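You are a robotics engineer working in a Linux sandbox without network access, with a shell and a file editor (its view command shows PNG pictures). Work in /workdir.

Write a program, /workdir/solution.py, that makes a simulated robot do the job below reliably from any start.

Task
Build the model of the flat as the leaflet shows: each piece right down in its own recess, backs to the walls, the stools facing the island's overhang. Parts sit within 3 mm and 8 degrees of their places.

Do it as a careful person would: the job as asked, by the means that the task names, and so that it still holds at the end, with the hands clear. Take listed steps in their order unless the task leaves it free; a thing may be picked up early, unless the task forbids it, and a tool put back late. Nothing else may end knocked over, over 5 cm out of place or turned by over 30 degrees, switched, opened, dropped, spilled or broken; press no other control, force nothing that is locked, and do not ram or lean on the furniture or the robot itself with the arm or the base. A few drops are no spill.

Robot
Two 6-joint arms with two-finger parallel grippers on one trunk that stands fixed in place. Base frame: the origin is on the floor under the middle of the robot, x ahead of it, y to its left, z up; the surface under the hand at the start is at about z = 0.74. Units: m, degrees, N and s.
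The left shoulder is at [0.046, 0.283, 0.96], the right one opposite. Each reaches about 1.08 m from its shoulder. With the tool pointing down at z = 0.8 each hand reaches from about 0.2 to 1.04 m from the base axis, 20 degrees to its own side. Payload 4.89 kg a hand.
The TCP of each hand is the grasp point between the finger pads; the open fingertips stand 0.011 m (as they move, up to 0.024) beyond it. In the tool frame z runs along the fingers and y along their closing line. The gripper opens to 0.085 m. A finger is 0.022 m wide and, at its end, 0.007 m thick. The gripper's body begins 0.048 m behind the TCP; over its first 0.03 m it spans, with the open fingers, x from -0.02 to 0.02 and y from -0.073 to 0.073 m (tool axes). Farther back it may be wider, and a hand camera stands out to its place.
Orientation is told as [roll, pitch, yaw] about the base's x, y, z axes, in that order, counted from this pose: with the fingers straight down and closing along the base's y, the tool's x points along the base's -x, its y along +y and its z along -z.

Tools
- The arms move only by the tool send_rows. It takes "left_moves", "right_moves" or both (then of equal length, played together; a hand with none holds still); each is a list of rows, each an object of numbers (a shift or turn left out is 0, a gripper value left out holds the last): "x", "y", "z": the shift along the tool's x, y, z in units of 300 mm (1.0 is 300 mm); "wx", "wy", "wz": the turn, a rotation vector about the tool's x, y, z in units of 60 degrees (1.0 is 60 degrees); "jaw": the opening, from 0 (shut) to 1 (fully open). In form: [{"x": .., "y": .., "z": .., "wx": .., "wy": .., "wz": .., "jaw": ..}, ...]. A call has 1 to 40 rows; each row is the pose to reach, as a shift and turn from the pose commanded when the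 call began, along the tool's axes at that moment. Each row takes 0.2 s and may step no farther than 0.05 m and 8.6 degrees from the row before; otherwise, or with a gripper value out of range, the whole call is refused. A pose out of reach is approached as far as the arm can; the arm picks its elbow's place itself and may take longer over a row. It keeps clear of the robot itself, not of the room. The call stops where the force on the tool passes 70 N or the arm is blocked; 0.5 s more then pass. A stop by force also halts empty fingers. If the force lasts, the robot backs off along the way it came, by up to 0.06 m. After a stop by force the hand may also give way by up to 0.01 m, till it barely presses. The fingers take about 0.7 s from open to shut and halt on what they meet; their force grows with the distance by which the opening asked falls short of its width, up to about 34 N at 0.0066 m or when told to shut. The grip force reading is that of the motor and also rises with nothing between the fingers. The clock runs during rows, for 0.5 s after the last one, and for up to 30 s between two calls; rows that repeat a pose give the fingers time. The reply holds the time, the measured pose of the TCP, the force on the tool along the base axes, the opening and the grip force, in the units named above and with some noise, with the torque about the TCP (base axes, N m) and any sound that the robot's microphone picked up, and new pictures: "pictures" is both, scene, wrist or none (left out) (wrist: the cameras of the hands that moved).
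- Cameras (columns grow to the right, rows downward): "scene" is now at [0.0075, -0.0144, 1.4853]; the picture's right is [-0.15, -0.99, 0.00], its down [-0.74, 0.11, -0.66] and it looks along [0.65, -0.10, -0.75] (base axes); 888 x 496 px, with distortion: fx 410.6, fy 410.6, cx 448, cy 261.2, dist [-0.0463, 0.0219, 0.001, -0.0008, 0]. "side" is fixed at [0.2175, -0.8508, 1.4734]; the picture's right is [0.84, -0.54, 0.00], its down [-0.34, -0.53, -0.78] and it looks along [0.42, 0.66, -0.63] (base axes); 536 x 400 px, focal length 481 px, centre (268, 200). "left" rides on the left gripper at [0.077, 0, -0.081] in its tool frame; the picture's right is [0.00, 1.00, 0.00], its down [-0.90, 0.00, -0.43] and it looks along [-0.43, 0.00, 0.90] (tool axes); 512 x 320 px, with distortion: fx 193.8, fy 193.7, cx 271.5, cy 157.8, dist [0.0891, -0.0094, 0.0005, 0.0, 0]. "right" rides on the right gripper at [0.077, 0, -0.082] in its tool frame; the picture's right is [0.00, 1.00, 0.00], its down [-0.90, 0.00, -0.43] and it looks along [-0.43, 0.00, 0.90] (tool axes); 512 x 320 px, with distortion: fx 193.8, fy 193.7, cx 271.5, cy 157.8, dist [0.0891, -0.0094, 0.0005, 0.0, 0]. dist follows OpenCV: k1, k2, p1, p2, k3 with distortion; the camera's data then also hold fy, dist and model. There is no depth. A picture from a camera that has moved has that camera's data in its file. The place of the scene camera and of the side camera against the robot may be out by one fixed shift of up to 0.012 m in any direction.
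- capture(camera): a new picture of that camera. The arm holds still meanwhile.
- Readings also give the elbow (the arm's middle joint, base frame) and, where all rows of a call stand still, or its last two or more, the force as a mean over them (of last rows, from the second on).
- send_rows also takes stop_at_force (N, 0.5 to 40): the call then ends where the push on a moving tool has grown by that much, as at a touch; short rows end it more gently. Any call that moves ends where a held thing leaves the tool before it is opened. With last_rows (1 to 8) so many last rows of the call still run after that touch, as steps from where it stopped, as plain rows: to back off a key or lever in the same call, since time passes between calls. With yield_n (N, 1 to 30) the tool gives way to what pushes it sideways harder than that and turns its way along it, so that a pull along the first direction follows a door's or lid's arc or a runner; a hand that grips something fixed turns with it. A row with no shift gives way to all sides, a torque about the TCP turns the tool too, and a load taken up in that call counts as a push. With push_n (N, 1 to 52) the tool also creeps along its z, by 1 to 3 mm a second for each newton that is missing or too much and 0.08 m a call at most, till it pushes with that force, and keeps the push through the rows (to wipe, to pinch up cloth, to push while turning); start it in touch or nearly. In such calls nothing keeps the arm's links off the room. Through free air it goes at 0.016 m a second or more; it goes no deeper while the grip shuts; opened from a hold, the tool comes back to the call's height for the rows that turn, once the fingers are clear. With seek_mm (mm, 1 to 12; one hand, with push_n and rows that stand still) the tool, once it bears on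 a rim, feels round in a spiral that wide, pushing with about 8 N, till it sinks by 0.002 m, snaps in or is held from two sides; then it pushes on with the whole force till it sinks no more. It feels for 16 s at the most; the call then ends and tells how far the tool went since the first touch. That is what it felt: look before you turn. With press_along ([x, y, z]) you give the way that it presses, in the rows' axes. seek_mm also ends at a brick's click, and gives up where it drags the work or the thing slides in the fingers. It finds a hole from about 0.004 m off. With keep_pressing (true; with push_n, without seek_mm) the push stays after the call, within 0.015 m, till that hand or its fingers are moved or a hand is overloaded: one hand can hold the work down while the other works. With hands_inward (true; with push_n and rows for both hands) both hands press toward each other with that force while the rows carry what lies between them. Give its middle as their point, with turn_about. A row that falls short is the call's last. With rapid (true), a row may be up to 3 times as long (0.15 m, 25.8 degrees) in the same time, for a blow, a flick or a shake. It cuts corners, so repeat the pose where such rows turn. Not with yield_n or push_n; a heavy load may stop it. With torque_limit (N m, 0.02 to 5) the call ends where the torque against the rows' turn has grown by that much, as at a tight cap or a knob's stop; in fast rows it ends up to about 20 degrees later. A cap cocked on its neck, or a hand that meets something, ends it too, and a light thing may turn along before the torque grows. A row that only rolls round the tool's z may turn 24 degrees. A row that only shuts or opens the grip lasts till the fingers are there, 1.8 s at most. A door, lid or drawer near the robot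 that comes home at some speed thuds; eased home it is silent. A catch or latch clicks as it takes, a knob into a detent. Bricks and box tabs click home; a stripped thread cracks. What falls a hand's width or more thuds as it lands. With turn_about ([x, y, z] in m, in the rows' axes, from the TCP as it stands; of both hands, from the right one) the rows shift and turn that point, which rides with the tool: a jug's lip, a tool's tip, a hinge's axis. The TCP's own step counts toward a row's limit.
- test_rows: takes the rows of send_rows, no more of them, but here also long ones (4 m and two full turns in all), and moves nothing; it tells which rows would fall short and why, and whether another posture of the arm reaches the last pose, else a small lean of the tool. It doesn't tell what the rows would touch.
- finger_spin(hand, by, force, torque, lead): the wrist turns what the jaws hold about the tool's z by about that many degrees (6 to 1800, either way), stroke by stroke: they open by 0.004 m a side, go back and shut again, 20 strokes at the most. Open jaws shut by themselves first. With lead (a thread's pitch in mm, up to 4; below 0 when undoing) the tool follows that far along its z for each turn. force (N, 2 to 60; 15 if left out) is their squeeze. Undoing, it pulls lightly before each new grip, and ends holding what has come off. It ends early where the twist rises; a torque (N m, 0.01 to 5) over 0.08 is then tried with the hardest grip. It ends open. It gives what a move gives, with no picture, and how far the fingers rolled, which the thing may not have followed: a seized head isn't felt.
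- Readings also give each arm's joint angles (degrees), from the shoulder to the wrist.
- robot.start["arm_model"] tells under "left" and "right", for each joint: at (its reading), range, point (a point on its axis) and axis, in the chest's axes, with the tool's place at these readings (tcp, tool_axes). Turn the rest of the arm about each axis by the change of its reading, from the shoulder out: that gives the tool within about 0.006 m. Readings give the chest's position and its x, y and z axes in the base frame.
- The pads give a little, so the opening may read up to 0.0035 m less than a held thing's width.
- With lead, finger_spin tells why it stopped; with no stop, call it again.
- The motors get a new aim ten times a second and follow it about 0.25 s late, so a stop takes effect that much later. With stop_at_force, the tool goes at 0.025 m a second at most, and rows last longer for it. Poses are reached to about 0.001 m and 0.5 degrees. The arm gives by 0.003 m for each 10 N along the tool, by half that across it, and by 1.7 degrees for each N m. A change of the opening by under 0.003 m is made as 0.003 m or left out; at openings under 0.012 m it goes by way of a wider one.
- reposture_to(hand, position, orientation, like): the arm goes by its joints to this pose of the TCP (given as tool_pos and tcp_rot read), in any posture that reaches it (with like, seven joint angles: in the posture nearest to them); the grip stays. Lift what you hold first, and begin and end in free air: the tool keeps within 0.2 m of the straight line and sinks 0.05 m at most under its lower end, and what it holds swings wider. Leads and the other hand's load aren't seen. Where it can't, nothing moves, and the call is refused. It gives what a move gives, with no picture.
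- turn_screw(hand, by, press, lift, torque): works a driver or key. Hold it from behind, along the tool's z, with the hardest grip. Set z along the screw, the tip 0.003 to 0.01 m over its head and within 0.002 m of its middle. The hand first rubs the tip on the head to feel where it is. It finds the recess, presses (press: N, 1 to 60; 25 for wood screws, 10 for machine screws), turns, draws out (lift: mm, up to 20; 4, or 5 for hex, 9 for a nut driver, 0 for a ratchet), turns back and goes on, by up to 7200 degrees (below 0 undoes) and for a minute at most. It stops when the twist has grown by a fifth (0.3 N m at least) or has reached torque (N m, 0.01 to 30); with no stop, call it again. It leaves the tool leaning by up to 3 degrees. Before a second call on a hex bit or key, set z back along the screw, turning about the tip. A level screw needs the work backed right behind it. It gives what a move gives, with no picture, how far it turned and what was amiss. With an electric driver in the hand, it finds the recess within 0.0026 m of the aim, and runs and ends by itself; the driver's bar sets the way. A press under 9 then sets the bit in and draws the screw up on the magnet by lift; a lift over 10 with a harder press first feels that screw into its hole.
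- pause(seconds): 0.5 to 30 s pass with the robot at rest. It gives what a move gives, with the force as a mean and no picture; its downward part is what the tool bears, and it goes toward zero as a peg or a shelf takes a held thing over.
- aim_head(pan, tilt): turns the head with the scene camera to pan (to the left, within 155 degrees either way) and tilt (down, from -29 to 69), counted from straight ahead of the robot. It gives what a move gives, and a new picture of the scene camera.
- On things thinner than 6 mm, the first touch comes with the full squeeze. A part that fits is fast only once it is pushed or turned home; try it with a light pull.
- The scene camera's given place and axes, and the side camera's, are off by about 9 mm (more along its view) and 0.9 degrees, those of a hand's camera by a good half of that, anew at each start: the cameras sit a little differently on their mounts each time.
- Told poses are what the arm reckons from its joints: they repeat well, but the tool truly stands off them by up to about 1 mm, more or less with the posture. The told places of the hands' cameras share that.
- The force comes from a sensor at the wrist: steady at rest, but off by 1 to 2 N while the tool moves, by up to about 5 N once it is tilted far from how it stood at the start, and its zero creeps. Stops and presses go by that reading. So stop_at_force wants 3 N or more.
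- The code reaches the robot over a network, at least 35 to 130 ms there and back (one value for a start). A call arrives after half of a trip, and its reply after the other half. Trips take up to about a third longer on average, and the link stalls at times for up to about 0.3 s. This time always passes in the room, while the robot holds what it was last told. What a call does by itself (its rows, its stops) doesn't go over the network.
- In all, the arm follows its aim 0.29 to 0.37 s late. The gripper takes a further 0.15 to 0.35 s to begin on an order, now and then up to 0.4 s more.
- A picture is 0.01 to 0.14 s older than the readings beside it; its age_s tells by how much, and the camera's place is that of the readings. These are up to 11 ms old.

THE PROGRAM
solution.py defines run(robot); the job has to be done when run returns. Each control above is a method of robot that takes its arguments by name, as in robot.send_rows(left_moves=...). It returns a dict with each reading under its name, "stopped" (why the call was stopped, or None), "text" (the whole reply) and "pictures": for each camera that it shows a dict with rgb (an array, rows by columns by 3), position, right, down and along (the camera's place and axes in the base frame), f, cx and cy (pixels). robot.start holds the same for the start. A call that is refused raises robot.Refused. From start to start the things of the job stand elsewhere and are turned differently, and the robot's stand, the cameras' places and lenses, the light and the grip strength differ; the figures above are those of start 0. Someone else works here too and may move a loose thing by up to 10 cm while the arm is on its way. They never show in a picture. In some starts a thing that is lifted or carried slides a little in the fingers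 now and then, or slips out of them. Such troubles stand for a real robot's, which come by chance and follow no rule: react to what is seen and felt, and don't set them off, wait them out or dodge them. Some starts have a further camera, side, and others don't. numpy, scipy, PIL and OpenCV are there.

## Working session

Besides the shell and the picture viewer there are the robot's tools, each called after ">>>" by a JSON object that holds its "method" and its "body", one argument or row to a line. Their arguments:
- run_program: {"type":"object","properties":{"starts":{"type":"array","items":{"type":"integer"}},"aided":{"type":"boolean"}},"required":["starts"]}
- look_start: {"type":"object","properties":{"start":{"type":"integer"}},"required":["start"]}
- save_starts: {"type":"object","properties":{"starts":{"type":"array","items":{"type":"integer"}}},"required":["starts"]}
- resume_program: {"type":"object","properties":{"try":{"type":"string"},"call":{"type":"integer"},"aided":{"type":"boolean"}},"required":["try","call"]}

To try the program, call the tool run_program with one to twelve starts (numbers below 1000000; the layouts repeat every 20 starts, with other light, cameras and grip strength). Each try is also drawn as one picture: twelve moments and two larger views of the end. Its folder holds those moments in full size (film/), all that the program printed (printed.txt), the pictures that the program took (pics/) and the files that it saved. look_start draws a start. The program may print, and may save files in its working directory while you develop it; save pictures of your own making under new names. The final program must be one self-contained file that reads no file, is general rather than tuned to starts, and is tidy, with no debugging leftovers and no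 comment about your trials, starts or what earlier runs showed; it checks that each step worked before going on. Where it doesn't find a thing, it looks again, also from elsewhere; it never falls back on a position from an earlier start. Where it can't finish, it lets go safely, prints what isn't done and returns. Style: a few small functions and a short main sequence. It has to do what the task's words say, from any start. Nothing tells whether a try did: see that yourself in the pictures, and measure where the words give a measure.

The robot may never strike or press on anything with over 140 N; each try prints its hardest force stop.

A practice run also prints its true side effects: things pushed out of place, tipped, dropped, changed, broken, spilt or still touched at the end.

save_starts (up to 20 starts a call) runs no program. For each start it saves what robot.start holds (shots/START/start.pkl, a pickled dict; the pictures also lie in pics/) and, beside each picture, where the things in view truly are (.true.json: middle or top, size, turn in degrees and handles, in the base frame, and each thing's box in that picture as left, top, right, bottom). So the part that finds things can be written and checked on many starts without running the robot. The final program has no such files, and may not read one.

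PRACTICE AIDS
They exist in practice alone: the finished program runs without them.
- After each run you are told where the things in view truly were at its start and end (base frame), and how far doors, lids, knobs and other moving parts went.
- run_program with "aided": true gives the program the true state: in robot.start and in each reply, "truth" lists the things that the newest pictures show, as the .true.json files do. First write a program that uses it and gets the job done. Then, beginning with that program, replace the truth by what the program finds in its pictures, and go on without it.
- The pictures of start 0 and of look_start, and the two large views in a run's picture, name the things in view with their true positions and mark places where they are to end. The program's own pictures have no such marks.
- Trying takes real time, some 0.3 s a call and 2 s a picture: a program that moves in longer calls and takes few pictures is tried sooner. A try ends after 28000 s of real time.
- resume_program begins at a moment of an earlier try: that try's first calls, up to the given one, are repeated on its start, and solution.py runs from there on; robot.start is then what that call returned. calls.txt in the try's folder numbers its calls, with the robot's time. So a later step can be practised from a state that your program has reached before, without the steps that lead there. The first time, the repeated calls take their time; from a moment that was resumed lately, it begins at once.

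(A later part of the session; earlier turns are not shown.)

```bash
cd /workdir; cat src/c_z_search.py src/d_arm.py
```

```text
# ---------------------------------------------------------------- finding things by their colours

FAR = 2000.0


def likeness(rgb):
    """How much each pixel looks like each of COLOURS, from 0 to 1."""
    red, green, blue = np.moveaxis(np.log(cv2.GaussianBlur(rgb, (0, 0), 0.6) + 8), 2, 0)
    tone = np.dstack([red - green, blue - green, (red + green + blue) / 3])
    table = (tone[..., 0] < -0.04) & (tone[..., 1] < 0.02) & (tone[..., 0] + tone[..., 1] < -0.18)
    if table.sum() < 200:
        raise Trouble("the table does not show")
    palette = np.float32(list(COLOURS.values()))
    a, b, shade = (tone[..., i, None] - np.median(tone[table, i]) - palette[:, i] for i in range(3))
    a[(a < 0) & (rgb[..., :1] > 247)] = 0  # overexposed red may truly be redder
    misfit = np.square(a / palette[:, 3]) + np.square(b / palette[:, 4]) + np.square(np.maximum(shade / 0.2, -shade / palette[:, 5]))
    return np.float16(1 / (1 + np.square(misfit / 6)))


class Backdrop:
    """A picture without distortion, and how far the table and the known bodies explain its colours."""

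    def __init__(self, view, bodies=()):
        size = view.rgb.shape[:2]
        self.pose, self.lens = view.pose, np.r_[np.c_[np.diag(view.focal), view.centre + 0.5], [[0, 0, 1]]]
        self.rays = np.float32(np.dstack([(np.indices(size)[::-1].transpose(1, 2, 0) - view.centre) / view.focal, np.ones(size)]))
        uv = view.pixels(self.rays)
        self.likeness = likeness(sample(view.rgb, uv))
        self.explained = np.float32(self.likeness[..., 0])
        table = cv2.erode(np.uint8(cv2.blur(self.explained, (3, 3)) > 0.6), np.ones((5, 5)))
        if not table.any():
            raise Trouble("the table does not show")
        self.rim = cv2.convexHull(cv2.findNonZero(table))[:, 0]
        cv2.fillConvexPoly(table, self.rim, 1)
        self.inside = np.pad(((uv > 0) & (uv < np.array(size[::-1]) - 1)).all(2)[1:-1, 1:-1], 1)
        self.depth = np.float32(FAR * self.inside * cv2.dilate(table, np.ones((5, 5))))
        for shape, pose in [*view.covers, *bodies]:
            self.add(shape, pose)

    def draw(self, shape, pose, margin=0.15):
        """The pixels at which a body would show, its depth there, and how much they look like it."""
        back = inv(pose) @ self.pose
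        corners = carry(inv(back), grid(*zip(shape.low - margin, shape.high + margin))) @ self.lens.T
        uv = corners[:, :2] / np.maximum(corners[:, 2:], 1)
        (left, top), (right, bottom) = np.clip([uv.min(0), uv.max(0) + 2], 0, self.depth.shape[::-1]).astype(int)
        v, u = grid(range(top, bottom), range(left, right)).astype(int).T
        entries = FAR * shape.entries(back[:3, 3], carry(back, FAR * self.rays[v, u]), margin)
        colour = np.array([list(COLOURS).index(part[0]) for part in shape.parts])[entries.argmin(1)]
        front = self.inside[v, u] & (entries.min(1) < np.where(self.depth[v, u] > 0, self.depth[v, u], FAR))
        return (v[front], u[front]), entries.min(1)[front], np.float32(self.likeness[v, u, colour][front])

    def add(self, shape, pose):
        """Draws a body in. The leaflet with its drawings explains any colour."""
        paper = shape in (LEAFLET, STAND)
        pixels, depth, like = self.draw(shape, pose, 2 if paper else 0.15)
        self.depth[pixels], self.explained[pixels] = depth, 0.85 * self.likeness[pixels].max(1) if paper else like

    def floor_points(self, rays, height):
        rays, eye = rays @ self.pose[:3, :3].T, self.pose[:3, 3]
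        rays = rays[rays[:, 2] < -0.3]
        return eye + rays * (height - eye[2]) / rays[:, 2:]

    def gain(self, shape, poses, stride):
        """For each pose, how many more pixels the shape explains there, and how many it covers."""
        at, colour, shown = (values[..., ::stride] for values in shape.skin)
        local, (rows, columns) = inv(self.pose) @ poses, self.depth.shape
        x, y, z = np.float32(self.lens @ local[:, :3]).transpose(1, 0, 2) @ at
        z = np.maximum(z, 20)
        pixel = np.clip(y / z, 0, rows - 1).astype(np.int32) * columns + np.clip(x / z, 0, columns - 1).astype(np.int32)
        area = shown[((inv(local)[:, :3, 3] - shape.middle) @ DIRECTIONS.T).argmax(1)] * (z - 2 < self.depth.take(pixel)) / z ** 2
        gain = area * (self.likeness.take(pixel * len(COLOURS) + colour) - self.explained.take(pixel))
        return np.array([gain.sum(1), area.sum(1)]) * stride * self.lens[0, 0] ** 2

    def spots(self, shape, height, step):
        """Grid cells at this height that lie behind unexplained pixels of the shape's colours."""
        like = self.likeness[..., np.unique(shape.skin[1])].max(2) - self.explained
        rays = self.rays[cv2.erode(np.uint8((like > 0.4) & (self.depth > 160)), np.ones((2, 2))) > 0]
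        return np.unique(np.rint(self.floor_points(rays, height)[:, :2] / step), axis=0)


def gains(backdrops, shape, poses, stride=1):
    return np.hstack([sum(backdrop.gain(shape, part, stride) for backdrop in backdrops) for part in np.array_split(poses, 1 + len(poses) // (100 * stride))])


def nudged(shape, poses, moves):
    """The poses after shifts and turns about the shape's middle, along the base frame's axes."""
    middle = frame(*carry(poses, shape.middle).T)
    return middle @ frame(*moves.T) @ inv(middle) @ poses


def climb(backdrops, shape, poses, spread, keep=16, rounds=8):
    """Improves the most promising poses by ever smaller random steps. Returns the best, its gain and the gain's share of its area."""
    if len(poses) > 200:
        poses = poses[np.argsort(-gains(backdrops, shape, poses, 7)[0])[:200]]
    merit = gains(backdrops, shape, poses)[0]
    for scale, count in zip(np.geomspace(1, 0.12, rounds), np.geomspace(keep, 2, rounds)):
        trials = np.repeat(poses[np.argsort(-merit)[:round(count)]], 24, 0)
        trials = nudged(shape, trials, RANDOM.normal(size=(len(trials), 6)) * spread * scale * (np.arange(len(trials))[:, None] % 24 > 0))
        gain, area = gains(backdrops, shape, trials)
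        best = gain.reshape(-1, 24).argmax(1) + np.arange(0, len(trials), 24)
        poses, merit = trials[best], gain[best]
    return trials[gain.argmax()], gain.max(), gain.max() / (area[gain.argmax()] + 10)


def scatter(backdrops, shape, stance, count):
    """Poses as in the stance, turned every way, at the places where the pictures show something of the shape's colours."""
    step, middle = 3 + norm(shape.high[:2] - shape.low[:2]) / 18, carry(stance, shape.middle)
    cells, votes = np.unique(np.vstack([backdrop.spots(shape, middle[2], step) for backdrop in backdrops]), axis=0, return_counts=True)
    x, y = np.repeat(step * cells[np.argsort(-votes * RANDOM.uniform(size=len(votes)))[:count]] if len(cells) else np.zeros((1, 2)), 10, 0).T
    return frame(x, y, 0, 0, 0, 36 * (np.arange(len(x)) + RANDOM.uniform(size=len(x)))) @ frame(*-middle[:2]) @ stance, step


def turned(shape, pose, step):
    """The pose turned about the upright through the shape's middle, in steps all the way round."""
    return nudged(shape, pose, grid([0], [0], [0], [0], [0], range(0, 360, step)))


def flipped(shape, pose):
    """The poses in which the shape fills about the same space another way round."""
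    size, turns = shape.high - shape.low, np.tile(np.eye(4), (24, 1, 1))
    turns[:, :3, :3] = Rotation.create_group("O").as_matrix()
    alike = np.abs(np.abs(turns[:, :3, :3]) @ size - size).max(1) < 17
    return pose @ frame(*shape.middle) @ turns[alike] @ frame(*-shape.middle)


def seek(backdrops, shape, stance=frame(z=TABLE_Z)):
    """Searches the pictures for a shape that stands as in the stance."""
    poses, step = scatter(backdrops, shape, stance, 700)
    pose = climb(backdrops, shape, poses, [step, step, 0, 0, 0, 10])[0]
    return climb(backdrops, shape, turned(shape, pose, 90), [step / 2, step / 2, 0, 0, 0, 5], 4)


def fit_mount(views, base):
    """Finds the error of a hand camera's mount together with the base's pose."""
    def placings(x):
        return [inv(view.told @ frame(*x[:6])) @ base @ frame(*x[6:]) for view in views]

    matches, x = [], np.zeros(12)
    for view in views:
        pose = climb([Backdrop(view)], BOARD, base @ frame(*grid(span(-40, 40, 8), span(-40, 40, 8), [-8, 0, 8], [0], [0], [-3, 0, 3]).T), [4, 4, 4, 0.5, 0.5, 1], rounds=12)[0]
        matches.append(match_edges(view, BASE, fit([view], BASE, pose, [3, 3, 3, 1, 1, 1])[0], 1.25))
    for tolerance in (30, 5, 1, 0.6, 0.4, 0.4):
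        x, agree = settle(views, matches, placings, x, [8, 8, 8, 1, 1, 1, 20, 20, 1, 0.01, 0.01, 3], tolerance)
        if tolerance <= 1:
            for view in views:
                view.pose = view.told @ frame(*x[:6])
            matches = [match_edges(view, BASE, base @ frame(*x[6:]), 1.5) for view in views]
    return frame(*x[:6]), base @ frame(*x[6:]), agree


def fit_leaflet(views, pose, others):
    guesses = nudged(LEAFLET, pose, grid(span(-60, 60, 10), span(-60, 60, 10), [0], [0], [0], [-5, 0, 5]))
    pose = climb([Backdrop(view, others) for view in views], LEAFLET, guesses, [5, 5, 0, 0, 0, 2])[0]
    return fit(views, LEAFLET, pose, [5, 1, 5, 0.2, 0.2, 2], (5, 3, 2, 1.25), others)[0]


def identify(backdrops, sought):
    """Finds things that stand on the table, given as {name: shape}, the clearest first. Returns {name: pose} for those that show."""
    guesses, found = {name: seek(backdrops, shape) for name, shape in sought.items()}, {}
    while guesses:
        name = max(guesses, key=lambda name: guesses[name][1] * guesses[name][2])
        shape, (pose, gain, share) = sought[name], guesses.pop(name)
        note("   found", getattr(name, "kind", "rack"), coords(pose)[[0, 1, 5]].round(), round(gain), round(share, 2))
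        if gain < 40 or share < 0.35:
            continue
        found[name] = pose
        for backdrop in backdrops:
            backdrop.add(shape, pose)
        for other, (pose, gain, _) in guesses.items():
            if gains(backdrops, sought[other], pose[None])[0, 0] < 0.9 * gain:
                guesses[other] = seek(backdrops, sought[other])
    return found


def resting(shape, attitude, height=TABLE_Z):
    """The attitude, raised or lowered so that the shape's lowest corner is at this height."""
    return frame(z=height - carry(attitude, shape.corners)[:, 2].min()) @ attitude


@dataclass
class Sighting:
    pose: np.ndarray
    gain: float
    match: float
    agree: float
    area: float
    prior: float

    def likely(self):
        return self.match > 0.45 and self.agree > 0.3

    def clear(self):
        return self.match > 0.68 and self.agree > 0.6


def likeliest(sightings, bonus=0.0):
    """The sighting that colours and edges bear out best; the first has the bonus."""
    area = max(s.area for s in sightings) + 20
    merits = [s.gain / area + 0.6 * s.agree + s.prior + bonus * (s is sightings[0]) for s in sightings]
    note("      best", *(f"{m:.2f}({s.match:.2f},{s.agree:.2f})" for m, s in zip(merits, sightings)))
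    return sightings[int(np.argmax(merits))]


class Inspection:
    """Close pictures of one piece among the other bodies. Trust tells how much a sighting at the expected pose is preferred."""

    def __init__(self, views, shape, others, expected=np.eye(4), trust=0.0):
        self.views, self.shape, self.others, self.expected, self.trust = views, shape, others, expected, trust
        self.backdrops, self.wall = [Backdrop(view, others) for view in views], shape.high[1] < 5

    def shift(self, pose):
        return norm(carry(pose - self.expected, self.shape.middle))

    def capped(self, pose):
        """From -0.5 to 0.5, how grey the pictures are where the cap of an upright wall would be."""
        like = np.concatenate([backdrop.draw(CAP, pose)[2] for backdrop in self.backdrops])
        return (like - 0.5).sum() / (len(like) + 5) if self.wall and tilt(pose) < 40 else 0.0

    def judge(self, pose, spread, reaches=(2, 1.25, 1.25), prior=0.0):
        """Fits the pose to the edges, and tells how well colours and edges bear it out."""
        pose, agree = fit(self.views, self.shape, pose, spread, reaches, self.others)
        drawn = [(backdrop, *backdrop.draw(self.shape, pose)) for backdrop in self.backdrops]
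        like, before = np.hstack([np.array([like, backdrop.explained[pixels]])[:, backdrop.depth[pixels] > 0] for backdrop, pixels, _, like in drawn])
        prior += 0.3 * self.capped(pose) + self.trust * (np.abs(carry(pose - self.expected, self.shape.corners)) < [6, 6, 2]).all()
        return Sighting(pose, (like - before).sum(), like.sum() / (len(like) + 20), agree, len(like), prior)

    def levelled(self, pose):
        """The poses close to this one in which the piece lies flat on what is under it, the nearest first."""
        axis, heights = pose[:3, np.abs(pose[2, :3]).argmax()], [TABLE_Z]
        turn = Rotation.from_rotvec(unit(np.cross(axis, [0, 0, axis[2]])) * np.arccos(min(1, abs(axis[2]))))
        pose = nudged(self.shape, pose, np.r_[0, 0, 0, turn.as_euler("xyz", degrees=True)])
        for shape, at in self.others:
            if (shape is BOARD or shape in RACKS) and (np.abs(carry(inv(at) @ pose, self.shape.middle)) < shape.high)[:2].all():
                heights = [BASE_Z, BASE_Z - RECESS_DEPTH if shape is BOARD else RACKED_Z][:1 + (tilt(pose) < 1)]
        return sorted((resting(self.shape, pose, height) for height in heights), key=lambda option: abs(option[2, 3] - pose[2, 3]))

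    def level(self, pose, reaches=(2, 1.25, 1.25)):
        up = np.abs(pose[2, :3])
        return self.judge(pose, np.r_[0.1 + 2 * (1 - up), 0.02 + 3 * up], reaches, 0.09)

    def flat(self, pose):
        return self.level(climb(self.backdrops, self.shape, pose[None], [4, 4, 0, 0, 0, 6], 2)[0])

    def free(self, pose):
        """Fits all six coordinates. A piece that comes out nearly level and just off a surface is set onto it."""
        seen = self.judge(climb(self.backdrops, self.shape, pose[None], [3, 3, 3, 6, 6, 6], 3, 12)[0], [2, 2, 2, 3, 3, 3])
        level = self.levelled(seen.pose)[0]
        shift = carry(seen.pose - level, self.shape.corners)
        return self.flat(level) if np.ptp(shift, axis=0).max() < 3.5 and abs(shift[:, 2].mean()) < 6 else seen

    def leaning(self, pose):
        """For a wall, sightings of it tipped about its foot."""
        rolls = (-19, -12, -6, 6, 12, 19) if self.wall else ()
        return [self.judge(pose @ frame(z=9, roll=roll) @ frame(z=-9), [2, 1.5, 1, 3, 1, 1.5], (4, 2.5, 1.5, 1.25)) for roll in rolls]

    def near(self):
        """The best sighting close to the expected pose, or to that pose turned round."""
        guesses = np.vstack([turned(self.shape, level, 90 if self.shape.high[0] < 20 else 180) for level in self.levelled(self.expected)])
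        flat = likeliest([self.level(guesses[0], (3, 2, 1.25, 1.25)), *map(self.flat, guesses)], 0.02)
        return likeliest([flat, self.free(flat.pose), self.free(self.expected), *self.leaning(self.expected)])

    def anywhere(self):
        """Searches the whole pictures for the piece in any attitude."""
        found = []
        for roll, pitch in [(roll, 0) for roll in range(0, 360, 45)] + [(0, 90), (0, -90)]:
            poses = np.vstack([scatter(self.backdrops, self.shape, resting(self.shape, frame(roll=roll, pitch=pitch), z), 250)[0] for z in (TABLE_Z, BASE_Z)])
            pose = climb(self.backdrops, self.shape, poses, [6, 6, 4, 8, 8, 10], 8)[0]
            found += [*map(self.flat, self.levelled(pose)), self.free(pose)]
        first = likeliest(found)
        return likeliest([first, *map(self.free, flipped(self.shape, first.pose)), *self.leaning(first.pose)])

    def right_way_up(self, seen):
        """Tells a wall's cap from its foot: by the colour on top where it stands free, else by the windows or by where the foot was last."""
        options = [self.judge(pose, [0.01] * 6, (1.25,)) for pose in (seen.pose, seen.pose @ frame(z=80, roll=180))]
        upright, inverted = sorted(options, key=lambda option: tilt(option.pose))
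        if tilt(upright.pose) < 5 and upright.pose[2, 3] < TABLE_Z + 6:
            note("   grey", round(self.capped(upright.pose), 2))
            return upright if self.capped(upright.pose) > -0.08 else inverted
        return likeliest(sorted(options, key=lambda option: norm((option.pose - self.expected)[:3, 3])), 0.25 if tilt(upright.pose) < 40 else 0.04)

    def find(self):
        """The best sighting of the piece: near the expected pose or, unless it clearly stands there, anywhere."""
        seen = self.near()
        if not (seen.clear() and self.shift(seen.pose) < 8 and tilt(seen.pose) < 3):
            seen = likeliest([seen, self.anywhere()], 0.04)
        return self.right_way_up(seen) if self.wall else seen
# ---------------------------------------------------------------- the arms

FLIP = np.array([-1.0, 1, -1])
LENS = frame(-77, 0, 81, 0, -25.5, 0)
WRIST = np.array([0, 0, 242.0])
HIGH = 885.0


class Arm:
    """One arm. Its pose is that of the hand's frame, which is the base frame's own when the fingers point down."""

    def __init__(self, robot, side):
        self.robot, self.side, self.sign = robot, side, 1 if side == "left" else -1
        self.shoulder = 1000 * np.add(robot.start["chest position"], robot.start["arm_model"][side]["point"][0])
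        self.mount, self.camera, self.bias = None, None, np.zeros(3)
        self.piece, self.held, self.shut_at, self.sag, self.parked = None, None, None, 0.0, False
        self.read(robot.start)

    def read(self, reply):
        self.pose = frame(*1000 * np.array(reply[self.side + "_tool_pos"]) + self.bias, *reply[self.side + "_tcp_rot"])
        self.width = 1000 * reply[self.side + "_gripper_width"]

    def send(self, poses, width=None, **options):
        """One call of the robot. Tells whether it was stopped, and raises Trouble if the held piece is gone."""
        steps = inv(self.pose) @ np.array(poses)
        values = np.c_[FLIP * steps[:, :3, 3] / 300, FLIP * Rotation.from_matrix(steps[:, :3, :3]).as_rotvec(degrees=True) / 60]
        jaw = {} if width is None else {"jaw": float(np.clip(width / 85, 0, 1))}
        rows = [dict(zip(("x", "y", "z", "wx", "wy", "wz"), row), **jaw) for row in values.tolist()]
        try:
            reply = self.robot.send_rows(**{self.side + "_moves": rows}, **options)
        except self.robot.Refused as refusal:
            raise Trouble(f"a move of the {self.side} arm was refused: {refusal}")
        self.read(reply)
        if self.piece and ("left the tool" in (reply["stopped"] or "") or self.width < self.shut_at - 4):
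            self.let_fall()
            self.grip(self.shut_at + 12)
            raise Trouble("it slipped out of the fingers")
        return reply["stopped"]

    def let_fall(self):
        self.piece.pose, self.piece = self.pose @ self.held, None

    def posture(self, poses):
        """The first joint's angle, the last one's, how far the arm is stretched, and the height of the wrist."""
        wrist = carry(poses, WRIST) - self.shoulder
        pan = np.arctan2(wrist[..., 1], wrist[..., 0]) + self.sign * np.arcsin(np.minimum(1, 133.3 / norm(wrist[..., :2], axis=-1)))
        link = unit(np.cross(np.stack([-np.sin(pan), np.cos(pan), 0 * pan], -1), poses[..., :3, 2]))
        twist = np.arctan2(-(link * poses[..., :3, 1]).sum(-1), (link * poses[..., :3, 0]).sum(-1))
        x, y, z = np.moveaxis(wrist - 100 * link, -1, 0)
        return np.degrees(pan), np.degrees(twist), np.hypot(x * np.cos(pan) + y * np.sin(pan), z), z + self.shoulder[2]

    def stretch(self, points):
        return self.posture(frame(points[..., 0], points[..., 1], HIGH))[2]

    def overreach(self, poses):
        """By how much the poses lie outside what the arm reaches with ease."""
        pan, twist, stretch, height = self.posture(poses)
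        x, y, _ = np.moveaxis(carry(poses, WRIST), -1, 0)
        near_body = np.maximum(225 + 0.55 * np.maximum(0, -self.sign * y) - x, 205 - np.hypot(x - self.shoulder[0], y - self.shoulder[1]))
        return np.maximum.reduce([0 * pan, np.abs(twist) - 166, stretch - 802, 170 - stretch, 875 - height, near_body, tilt(poses) - 75])

    def reaches(self, poses, height=HIGH + 20):
        """Tells whether the arm reaches the poses, and reaches them raised to the height, too."""
        return self.overreach(poses) + self.overreach(at_height(poses, np.maximum(poses[..., 2, 3], height))) == 0

    def unwound(self, pose):
        """The pose's coordinates, with the yaw counted so that the last joint stays in range between any two of them."""
        pan, twist = self.posture(pose)[:2]
        values = coords(pose)
        values[5] = pan + twist + wrap(values[5] - pan - twist)
        return values

    def path(self, start, end, stride=45):
        a, b = self.unwound(start), self.unwound(end)
        count = int(np.ceil(max(norm((b - a)[:3]) / stride, norm((b - a)[3:]) / 8, 0.5)))
        return list(frame(*np.linspace(a, b, count + 1)[1:].T))

    def move(self, target, width=None, stride=45, hold=1, **options):
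        self.follow(self.path(self.pose, target, stride) + [target] * hold, width, **options)

    def follow(self, poses, width=None, **options):
        """Goes through the poses, in calls that each turn the hand by less than half a turn."""
        while len(poses):
            count = np.argmax(np.r_[np.trace(inv(self.pose) @ poses[:40], axis1=1, axis2=2) < 0.1, True])
            stopped = self.send(poses[:count], width, **options)
            if stopped:
                raise Trouble(f"the {self.side} arm was stopped: {stopped}")
            miss, poses = coords(inv(poses[count - 1]) @ self.pose), poses[count:]
            if norm(miss[:3]) > 12 or norm(miss[3:]) > 5:
                raise Trouble(f"the {self.side} arm fell short")

    def rise(self, by, stride=15):
        self.move(frame(z=by) @ self.pose, stride=stride, hold=0)

    def back_off(self, by):
        self.move(self.pose @ frame(z=by), stride=15, hold=0)

    def grip(self, width):
        self.send([self.pose], width)

    def look(self):
        view = View(self.robot.capture(camera=self.side)["pictures"][self.side], np.eye(4) if self.mount is None else self.mount)
        if self.mount is not None:
            self.pose = view.told @ inv(self.camera)
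        view.hand, view.covers = self.pose, [(Shape(hand_parts(self.width), 50), self.pose)]
        return view

    def align(self, views):
        """Splits the gap between the hand's readings and its camera's told places into a part that turns with the hand and a fixed one."""
        rows = np.vstack([np.c_[view.hand[:3, :3], np.eye(3)] for view in views] + [0.2 * np.eye(6)[3:]])
        gaps = np.concatenate([(view.told - view.hand)[:3, 3] for view in views] + [np.zeros(3)])
        self.camera = np.eye(4)
        self.camera[:3, 3], bias = np.split(np.linalg.lstsq(rows, gaps, rcond=None)[0], 2)
        self.camera[:3, :3] = Rotation.from_matrix([(inv(view.hand) @ view.told)[:3, :3] for view in views]).mean().as_matrix()
        self.bias = self.bias + bias
        self.pose = frame(*bias) @ self.pose


def aimed_at(point, yaw, pitch, distance):
    """The hand pose whose camera looks at the point."""
    return frame(*point, 0, pitch, yaw) @ frame(*-(LENS @ frame(z=-distance))[:3, 3])


class Ground:
    """A map of how high the bodies on the table stand, each widened by a margin."""
    CORNER, CELL = np.array([0, -1300]), 2

    def __init__(self, bodies, margin):
        height = np.full((700, 1300), TABLE_Z, np.float32)
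        for shape, pose in bodies:
            corners = self.cells(carry(pose, shape.corners))
            cells = grid(*(range(low, high + 1) for low, high in zip(corners.min(0), corners.max(0))))
            starts, ends = (carry(inv(pose), np.insert(self.CORNER + self.CELL * (cells + 0.5), 2, z, 1)) for z in (1200, 700))
            np.maximum.at(height, tuple(cells.T), 1200 - 500 * shape.entries(starts, ends, 0.5).min(1))
        brush = cv2.getStructuringElement(cv2.MORPH_ELLIPSE, [1 + 2 * round(abs(margin) / self.CELL)] * 2)
        self.height = cv2.dilate(height, brush) if margin > 0 else cv2.erode(height, brush)

    def cells(self, points):
        return np.clip(((points[..., :2] - self.CORNER) / self.CELL).astype(int), 0, [699, 1299])

    def gap(self, poses, points):
        """For each pose, the least height of the points over the ground."""
        def gaps(poses):
            at = carry(poses, np.float32(points))
            return (at[..., 2] - self.height[tuple(np.moveaxis(self.cells(at), -1, 0))]).min(-1)

        return in_parts(gaps, np.float32(poses).reshape(-1, 4, 4), 100).reshape(poses.shape[:-2])


def plan_route(arm, target, ground, rim, width):
    """The poses of a way to above the target. A load keeps only the height by which it may sag and, where that is cheap, stays over bare table."""
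    hand = hand_cloud(width)
    load = carry(arm.held, cloud([(arm.piece.shape.low, arm.piece.shape.high)], 12)) if arm.piece else hand[:1]
    margin, pace = (arm.sag, 10 if is_wall(arm.piece.kind) else 20) if arm.piece else (25, 45)
    points, ends = np.vstack([hand, load]), np.linspace(arm.unwound(arm.pose), arm.unwound(target), 4)

    def trace(knots, shares, points):
        way = np.maximum(0, 1 - np.abs(shares[:, None] - np.arange(4))) @ knots
        needed = way[..., 2] + margin - ground.gap(frame(*np.moveaxis(way, -1, 0)), points)
        way[..., 2] = needed if arm.piece else np.maximum(needed, np.maximum(way[..., 2], HIGH))
        return way, frame(*np.moveaxis(way, -1, 0))

    def cost(knots):
        way, poses = trace(knots, np.linspace(0, 3, 46), points[::5])
        length = norm(np.diff(way, axis=1), axis=2)
        at = carry(poses, load.mean(0))
        risk = (at[..., 2] - TABLE_Z) / 15 + np.clip(40 - inside(rim, at), 0, 80) / 8 if arm.piece else 0 * at[..., 2]
        return (length * (1 + risk[:, 1:])).sum(1) + 200 * arm.overreach(poses).sum(1)

    knots = ends
    for scale in (1, 0.5, 0.2, 0.1):
        trials = knots + RANDOM.normal(size=(60, 4, 6)) * scale * np.linspace(0, 1, 60)[:, None, None] * np.outer([0, 1, 1, 0], np.r_[220, 220, 0, 0, 0, 0.7 * abs(ends[3, 5] - ends[0, 5])])
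        trials[..., 5] = np.clip(trials[..., 5], *sorted(ends[[0, 3], 5]))
        knots = trials[cost(trials).argmin()]
    way, poses = trace(knots, np.linspace(0, 3, 400), points)
    steps = np.abs(np.diff(way, axis=0))
    sweep = norm(np.diff(carry(poses, load[::7])[..., :2], axis=0), axis=2).max(1)
    rows = np.r_[0, np.cumsum(np.maximum.reduce([sweep / pace, norm(steps[:, :2], axis=1) / 42, norm(steps[:, 3:], axis=1) / 7.5]))]
    marks = np.r_[0, np.flatnonzero(np.diff(rows.astype(int))), 399]
    way[marks, 2] = [way[before:after + 1, 2].max() for before, after in zip(np.r_[0, marks[:-1]], np.r_[marks[1:], 399])]
    stations = [arm.pose, *frame(*way[marks].T)]
    return [pose for a, b in zip(stations, stations[1:]) for pose in arm.path(a, b, 25 if arm.piece else 48)]


def inside(rim, points):
    """How far the points lie inside the table's rim."""
    sides = ConvexHull(rim[:, :2]).equations
    return -(points[..., :2] @ sides[:, :2].T + sides[:, 2]).max(-1)
```

```bash
cd /workdir; sed -n 1,330p src/e_job.py
```

```text
# ---------------------------------------------------------------- what stands where

@dataclass(eq=False)
class Piece:
    kind: str
    shape: Shape
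    recess: np.ndarray
    racked: bool
    pose: np.ndarray = None
    placed: bool = False
    unsure: bool = False
    effort: int = 0
    failures: int = 0


class Scene:
    """Keeps track of the things on the table, and moves the arms among them to look."""

    def __init__(self, robot):
        self.robot = robot
        self.arms = [Arm(robot, "left"), Arm(robot, "right")]
        self.pieces = [Piece(kind, SHAPES[kind], frame(x, y, 0, 0, 0, yaw), is_wall(kind)) for kind, x, y, yaw in STEPS]
        self.base, self.leaflet, self.rim, self.racks = None, None, None, {}

    def seat(self, piece):
        return self.base @ piece.recess @ frame(z=-RECESS_DEPTH)

    def where(self, piece):
        return self.seat(piece) if piece.placed else piece.pose

    def things(self, *but):
        """All that is known to stand on the table or the base, as (shape, pose)."""
        pieces = [(piece.shape, self.where(piece)) for piece in self.pieces if piece not in but and piece.pose is not None]
        racks = [(rack, pose) for rack, pose in self.racks.items() if rack not in but]
        return pieces + racks + [(LEAFLET, self.leaflet), (STAND, self.leaflet @ frame(roll=-LEAFLET_SLOPE))]

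    def bodies(self, *but):
        return self.things(*but) + [(BOARD, self.base)]

    def slots(self, rack):
        """The walls that still stand in a rack, with their poses in it."""
        return {piece: frame(0, RACKS[rack][piece.kind], RACKED_Z - TABLE_Z) for piece in self.pieces if piece.racked and piece.kind in RACKS[rack]}

    def loaded(self, rack):
        return joined(rack, [(piece.shape, slot) for piece, slot in self.slots(rack).items()], 6.0)

    def set_rack(self, rack, pose):
        self.racks[rack] = pose
        for piece, slot in self.slots(rack).items():
            piece.pose = pose @ slot

    def travel(self, arm, target, width=None, hold=2):
        if not arm.piece and arm.pose[2, 3] < HIGH - 10:
            arm.rise(HIGH - arm.pose[2, 3], 30)
        poses = plan_route(arm, target, Ground(self.bodies(arm.piece), 8), self.rim, max(arm.width, width or 0))
        arm.parked = False
        arm.follow(poses + poses[-1:] * hold, width)

    def park(self, arm):
        if not arm.parked:
            self.travel(arm, frame(330, 560 * arm.sign, 1060), hold=0)
            arm.parked = True

    def use(self, arm):
        for other in self.arms:
            if other is not arm:
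                self.park(other)

    def overview(self):
        """Finds the base, the leaflet and the table's rim from the head, with both hands raised out of the way."""
        for arm in self.arms:
            arm.move(at_height(arm.pose, 1150), hold=0)
            arm.move(frame(470, 230 * arm.sign, 1220), hold=0)
        pan, down = self.robot.start["head pan, tilt"]
        for turn in (0, 15, -15, 40, -40):
            with suppress(Trouble):
                backdrop = Backdrop(View(self.robot.aim_head(pan=pan + turn, tilt=down)["pictures"]["scene"]))
                base, gain, share = seek([backdrop], BOARD, frame(z=BASE_Z))
                note("base", coords(base), gain, share)
                if share > 0.6 and gain > 3000:
                    backdrop.add(BOARD, base)
                    behind = base @ frame(*grid(span(-200, 200, 20), span(110, 330, 20), [TABLE_Z + 4 - BASE_Z], [LEAFLET_SLOPE], [0], [0]).T)
                    self.base, self.leaflet = base, climb([backdrop], LEAFLET, behind, [10, 10, 0, 0, 0, 0])[0]
                    self.rim = backdrop.floor_points(backdrop.rays[backdrop.rim[:, 1], backdrop.rim[:, 0]], TABLE_Z)
                    return
        raise Trouble("the model's base is not to be seen")

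    def calibrate(self, arm):
        """Measures a hand camera's mount, and with it the base, from four sides."""
        self.use(arm)
        for along in (90, 30, 130):
            views, point = [], carry(self.base, np.array([-along * arm.sign, -15, 0]))
            for yaw, pitch, distance in ((0, 0, 300), (-80 * arm.sign, 10, 280), (0, -15, 260), (80 * arm.sign, 15, 290)):
                self.travel(arm, aimed_at(point, yaw, pitch, distance), 85)
                views.append(arm.look())
            mount, base, agree = fit_mount(views, self.base)
            note("mount", arm.side, coords(mount), coords(base), round(agree, 2))
            if agree > 0.65:
                arm.align(views)
                note("align", arm.side, coords(arm.camera), arm.bias)
                arm.mount, self.base, self.rim = mount, base, carry(base @ inv(self.base), self.rim)
                self.leaflet = fit_leaflet(views, self.leaflet, [(BOARD, base)])
                note("leaflet", coords(inv(base) @ self.leaflet))
                return
        raise Trouble(f"the {arm.side} hand's camera does not make out the base")

    def sight_base(self, views, piece=None, pose=None):
        """Follows the base, which slides easily, by its edges and its furniture; a piece at this pose may hide some. Tells whether it shows well."""
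        def fitted(guess, reaches):
            return fit(views, model, guess, [4, 4, 0.02, 0.003, 0.003, 1], reaches, others)

        seated = [other for other in self.pieces if other.placed and not is_wall(other.kind) and other is not piece]
        model = joined(BOARD, [(other.shape, inv(self.base) @ self.seat(other)) for other in seated], 4.0)
        others = self.things(piece, *seated) + ([(piece.shape, pose)] if piece else [])
        fits = [fitted(self.base @ frame(x), reaches) for x, reaches in ((0, (2, 1.5, 1.25)), (-3, (3, 2, 1.25)), (3, (3, 2, 1.25)), (0, (5, 3, 2, 1.25)))]
        if max(agree for _, agree in fits) < 0.5:
            guesses = self.base @ frame(*grid(span(-120, 120, 8), span(-120, 120, 8), [0], [0], [0], span(-12, 12, 4)).T)
            fits.append(fitted(climb([Backdrop(view, others) for view in views], model, guesses, [4, 4, 0, 0, 0, 1.5])[0], (5, 3, 2, 1.25)))
        base, agree = max(fits, key=lambda result: result[1])
        note("   base", coords(base)[[0, 1, 5]], round(agree, 2))
        if agree > 0.4:
            self.base = base
        return agree > 0.4

    def sight_rack(self, views, rack, piece):
        """Follows a rack, with the walls in it, where the pictures of a piece show clearly that it has been pushed."""
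        model, pose, others = self.loaded(rack), self.racks[rack], self.bodies(rack, piece, *self.slots(rack))
        backdrops = [Backdrop(view, others) for view in views]
        guesses = nudged(model, pose, grid(span(-96, 96, 16), span(-96, 96, 16), [0], [0], [0], span(-40, 40, 8)))
        options = [pose, climb(backdrops, model, guesses, [8, 8, 0, 0, 0, 4])[0]]
        poses, agree = zip(*(fit(views, model, option, [4, 4, 0.02, 0.003, 0.003, 2], others=others) for option in options))
        gain = gains(backdrops, model, np.array(poses))[0]
        note("   rack", coords(inv(pose) @ poses[1])[[0, 1, 5]], gain.round(), [round(a, 2) for a in agree])
        if gain[1] > 1.05 * gain[0] + 200 and agree[1] > agree[0] + 0.1:
            self.set_rack(rack, poses[1])

    def sweep(self, yaw):
        """Pictures of the whole table from the hand cameras."""
        low, high = self.rim.min(0) + 140, self.rim.max(0) - 140
        points = grid(np.linspace(low[1], high[1], 5), np.linspace(low[0], high[0], 3), [TABLE_Z])[:, [1, 0, 2]]
        ground, views = Ground([(LEAFLET, self.leaflet)], 20), []
        for arm in sorted(self.arms, key=lambda arm: arm.parked):
            self.use(arm)
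            for point in points[(points[:, 1] > 0) == (arm.sign > 0)][::arm.sign]:
                pose = aimed_at(point, yaw, 0, 380)
                if inside(self.rim, point) > 40 and arm.reaches(pose) and ground.gap(pose, hand_cloud(85)) > 20:
                    self.travel(arm, pose, 85)
                    views.append(arm.look())
        return views

    def survey(self, yaw=0):
        """Finds the racks and all loose pieces anew. Returns the pictures."""
        views, loose, self.racks = self.sweep(yaw), [piece for piece in self.pieces if not piece.placed], {}
        for piece in loose:
            piece.pose = None
        self.sight_base(views)
        sought = {piece: piece.shape for piece in loose if not piece.racked} | {rack: self.loaded(rack) for rack in RACKS}
        for thing, pose in identify([Backdrop(view, self.bodies()) for view in views], sought).items():
            if thing in RACKS:
                self.set_rack(thing, pose)
            else:
                thing.pose = pose
        return views

    def look_round(self, piece):
        """Two slanting pictures of a piece, from the sides on which most of it shows; none if it is out of reach."""
        pose, others = self.where(piece), self.bodies(piece)
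        middle, points = carry(pose, piece.shape.middle), carry(pose, piece.shape.skin[0][:3].T)
        yaws = np.arange(-180, 180, 20)
        hands = aimed_at(middle, yaws, -14, 225 + SIZE[piece.kind][0] / 4)
        hands = at_height(hands, np.maximum(hands[:, 2, 3], HIGH))
        free = Ground(others, 8).gap(hands, hand_cloud(85)) > 15
        arm = max(self.arms, key=lambda arm: ((free & arm.reaches(hands)).sum() > 6, arm.stretch(self.seat(piece)[:3, 3]) < 790, not arm.parked))
        self.use(arm)
        merit = np.where(free & arm.reaches(hands), 0.0, -np.inf)
        for i, eye in enumerate((hands @ LENS)[:, :3, 3]):
            area = piece.shape.skin[2][(DIRECTIONS @ (carry(inv(pose), eye) - piece.shape.middle)).argmax()]
            hidden = np.any([shape.hides(carry(inv(at), points), carry(inv(at), eye)) for shape, at in others if norm(at[:3, 3] - middle) < 330], axis=0)
            merit[i] += np.log(1 + (area * ~hidden).sum())
        twist, views = arm.posture(hands)[1], []
        turning = np.abs(twist - arm.posture(arm.pose)[1])[:, None] + np.abs(twist[:, None] - twist)
        pairs = merit[:, None] + merit - np.abs(np.abs(wrap(yaws[:, None] - yaws)) - 100) / 20 - turning / 400
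        for i in np.unravel_index(pairs.argmax(), pairs.shape) if np.isfinite(pairs.max()) else ():
            self.travel(arm, hands[i], 85)
            views.append(arm.look())
        return views

    def sits(self, piece, pose):
        """Tells whether a piece at this pose is right down in its recess, and a wall upright, too."""
        corners = piece.shape.corners
        misses = np.abs(carry(inv(self.seat(piece)) @ pose @ frame(yaw=like_turns(piece.kind)), corners) - corners)
        note("   seat", misses.max(1)[misses.max((1, 2)).argmin()])
        limits = np.where(corners[:, 2:] == 0, [4.5, 4.5, 3], 5 if is_wall(piece.kind) else 8)
        return bool((misses < limits).all((1, 2)).any())

    def on_base(self, piece):
        points = carry(inv(self.base) @ piece.pose, cloud([(piece.shape.low, piece.shape.high)], 20))
        return (np.abs(points) < BOARD.high - 2)[:, :2].all(1).any()

    def neighbours(self, piece, *poses):
        """The seated pieces that a piece at these poses, or the hand on it, may brush."""
        points = carry(np.array(poses), cloud([(piece.shape.low, piece.shape.high)], 20))
        return [other for other in self.pieces if other.placed and clearance(points, [(other.shape, self.seat(other))]) < 25]

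    def doubt(self, pieces):
        """Has those of the pieces that count as seated looked at again."""
        for piece in pieces:
            piece.unsure |= piece.placed

    def inspect(self, piece):
        """Measures a piece from close by. Tells whether it is about where it was expected."""
        views = self.look_round(piece)
        if not views:
            piece.pose = None
            return False
        for rack, pose in self.racks.items():
            if not piece.placed and rack.gap(carry(inv(pose), piece.pose[:3, 3])) < 80:
                self.sight_rack(views, rack, piece)
        inspection = Inspection(views, piece.shape, self.bodies(piece), self.where(piece), 0.12 if piece.racked or piece.placed else 0.0)
        seen = inspection.find()
        note("locate", piece.kind, coords(seen.pose), f"m{seen.match:.2f} a{seen.agree:.2f} g{seen.gain / (seen.area + 1):.2f}")
        note_truth(piece, seen.pose, inspection, inspection.expected)
        if not (piece.racked or self.sits(piece, seen.pose)) and BOARD.gap(carry(inv(self.base), seen.pose[:3, 3])) < 60:
            self.sight_base(views, piece, seen.pose)
        piece.pose = seen.pose if seen.likely() else None
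        piece.placed = seen.likely() and self.sits(piece, seen.pose)
        return seen.likely() and inspection.shift(seen.pose) < 20

    def locate(self, piece):
        """Finds a piece and measures it. Where it isn't as expected, looks again, and then searches the whole table."""
        yaws = [60, -60]
        for _ in range(7):
            if piece.pose is not None:
                if self.inspect(piece):
                    return
            elif yaws:
                views = self.survey(yaws.pop())
                if piece.pose is None:
                    seen = Inspection(views, piece.shape, self.bodies()).anywhere()
                    piece.pose, piece.racked = seen.pose if seen.likely() else None, False
        raise Lost("it is not to be found")


# ---------------------------------------------------------------- handling the pieces

def choose_grip(scene, piece):
    """The arm, the piece's pose in the hand and the opening that leave most room at the pick and at the recess; None if there is none."""
    kind, seat, options = piece.kind, scene.seat(piece), []
    length = SIZE[kind][0]
    around, placed = scene.bodies(piece), [(other.shape, scene.seat(other)) for other in scene.pieces if other.placed]
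    shifts = [max(0, length / 2 - 48)] if is_wall(kind) else [0, -length / 5, length / 5] if length > 60 else [0]
    for (turn, tip), flip, like, shift, play in product(GRIPS.get(kind, [(0, 60)]), (0, 180), like_turns(kind), shifts, (14, 7)):
        width, pose = SIZE[kind][0 if turn else 1], piece.pose @ frame(yaw=like)
        opening, hand = min(85, width + play), frame(z=tip, yaw=turn + flip) @ frame(0 if turn else -shift, 0, tip_depth(width))
        room = min(clearance(carry(pose @ hand, hand_cloud(opening)), around) + play / 4, clearance(carry(seat @ hand, hand_cloud(width + 6)), placed) + 4, 8)
        for arm in scene.arms:
            ends = np.array([pose @ hand, seat @ hand])
            if room > 2 and arm.reaches(ends).all():
                _, twist, stretch, _ = arm.posture(ends)
                strain = (np.maximum(0, stretch - 720) / 100 + (twist / 170) ** 2).sum() + 1.5 * arm.parked
                options.append((2 * room + play / 7 - strain - abs(shift) / 8 - (turn > 0), arm, pose, inv(hand), opening))
    if options:
        _, arm, piece.pose, held, opening = max(options, key=lambda option: option[0])
        return arm, held, opening


def grasp(arm, piece, held, width):
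    """Brings the open hand round the piece and shuts it. Where that fails, the hand goes back the way it came."""
    start, opening, target = arm.pose, arm.width, piece.pose @ inv(held)
    arm.send(arm.path(start, target, 5) + [target], stop_at_force=6)
    reached = arm.pose
    if norm((reached - target)[:3, 3]) < 8:
        arm.grip(width - 10)
    note("shut", round(arm.width, 1), (reached - target)[:3, 3])
    if not -4.5 < arm.width - width < 2.5:
        arm.grip(opening)
        arm.move(start, stride=10, hold=0)
        raise Trouble("the fingers did not shut on it")
    arm.piece, arm.held, arm.shut_at, piece.racked = piece, inv(reached) @ piece.pose, arm.width, False
    arm.sag = 30 if is_wall(piece.kind) else 12


def release(arm):
    arm.let_fall()
    arm.grip(arm.width + 9)
    arm.back_off(45)


def pick(scene, arm, piece, held, opening):
    """Takes a standing piece from above. Returns the picture of it between the fingers."""
    def above():
        return at_height(piece.pose @ inv(held), piece.pose[2, 3] + piece.shape.high[2] + 34)

    scene.use(arm)
    scene.travel(arm, above(), max(opening, 50), hold=0)
    arm.move(above(), hold=2, stride=20)
    inspection = Inspection([arm.look()], piece.shape, scene.bodies(piece))
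    seen = inspection.judge(piece.pose, [2, 2, 0.2, 1.5 if is_wall(piece.kind) else 0.05, 0.05, 2], (4, 3, 2, 1.25))
    note("track", coords(inv(piece.pose) @ seen.pose), f"m{seen.match:.2f} a{seen.agree:.2f}")
    if not seen.likely() or norm((seen.pose - piece.pose)[:3, 3]) > 5:
        raise Trouble("it is no longer where it was")
    piece.pose = seen.pose
    arm.move(above(), opening)
    grasp(arm, piece, held, SIZE[piece.kind][int(abs(held[1, 1]) > 0.5)])
    view = arm.look()
    held[[0, 2], 3] = (inv(arm.pose) @ piece.pose)[[0, 2], 3]
    if is_wall(piece.kind):
        arm.held = fit_held_wall(view, piece.shape, held, lifted=False)[0]
    else:
        spread = [0.5, 0.5, 0.1, 0.05, 0.05, 4 if is_table(piece.kind) else 0.5]
        arm.held = inv(arm.pose) @ fit([view], piece.shape, arm.pose @ held, spread, (2, 1.5, 1.25), inspection.others)[0]
    note("gripped", coords(arm.held), (arm.held - held)[:3, 3])
    return view


def measure(scene, arm, grasp_view, gripped):
    """One picture gives the piece in the hand and the recess below it, which is returned. At a first try, doubts call for a new grip."""
    piece, view, agree = arm.piece, arm.look(), 1.0
    others = scene.things(piece)
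    if not is_wall(piece.kind):
        arm.held, agree = fit_held(grasp_view, view, piece, gripped, others)
    elif view.shows(carry(arm.pose @ arm.held, wall_end(piece.shape, gripped)[3:6] - [0, 0, 3]), others).all():
        held, agree = fit_held_wall(view, piece.shape, gripped)
        arm.held = held if agree > 0.7 else arm.held
    note("held", coords(arm.held @ inv(gripped)), round(agree, 2))
    if not (scene.sight_base([view], piece, arm.pose @ arm.held) and agree > 0.3 or piece.failures):
        raise Trouble("it or its recess is not to be made out")
    others.append((piece.shape, arm.pose @ arm.held))
    return fit([view], BASE, scene.base, [1, 1, 0.3, 0.1, 0.1, 0.3], (1.25,), others)[0] @ piece.recess
```

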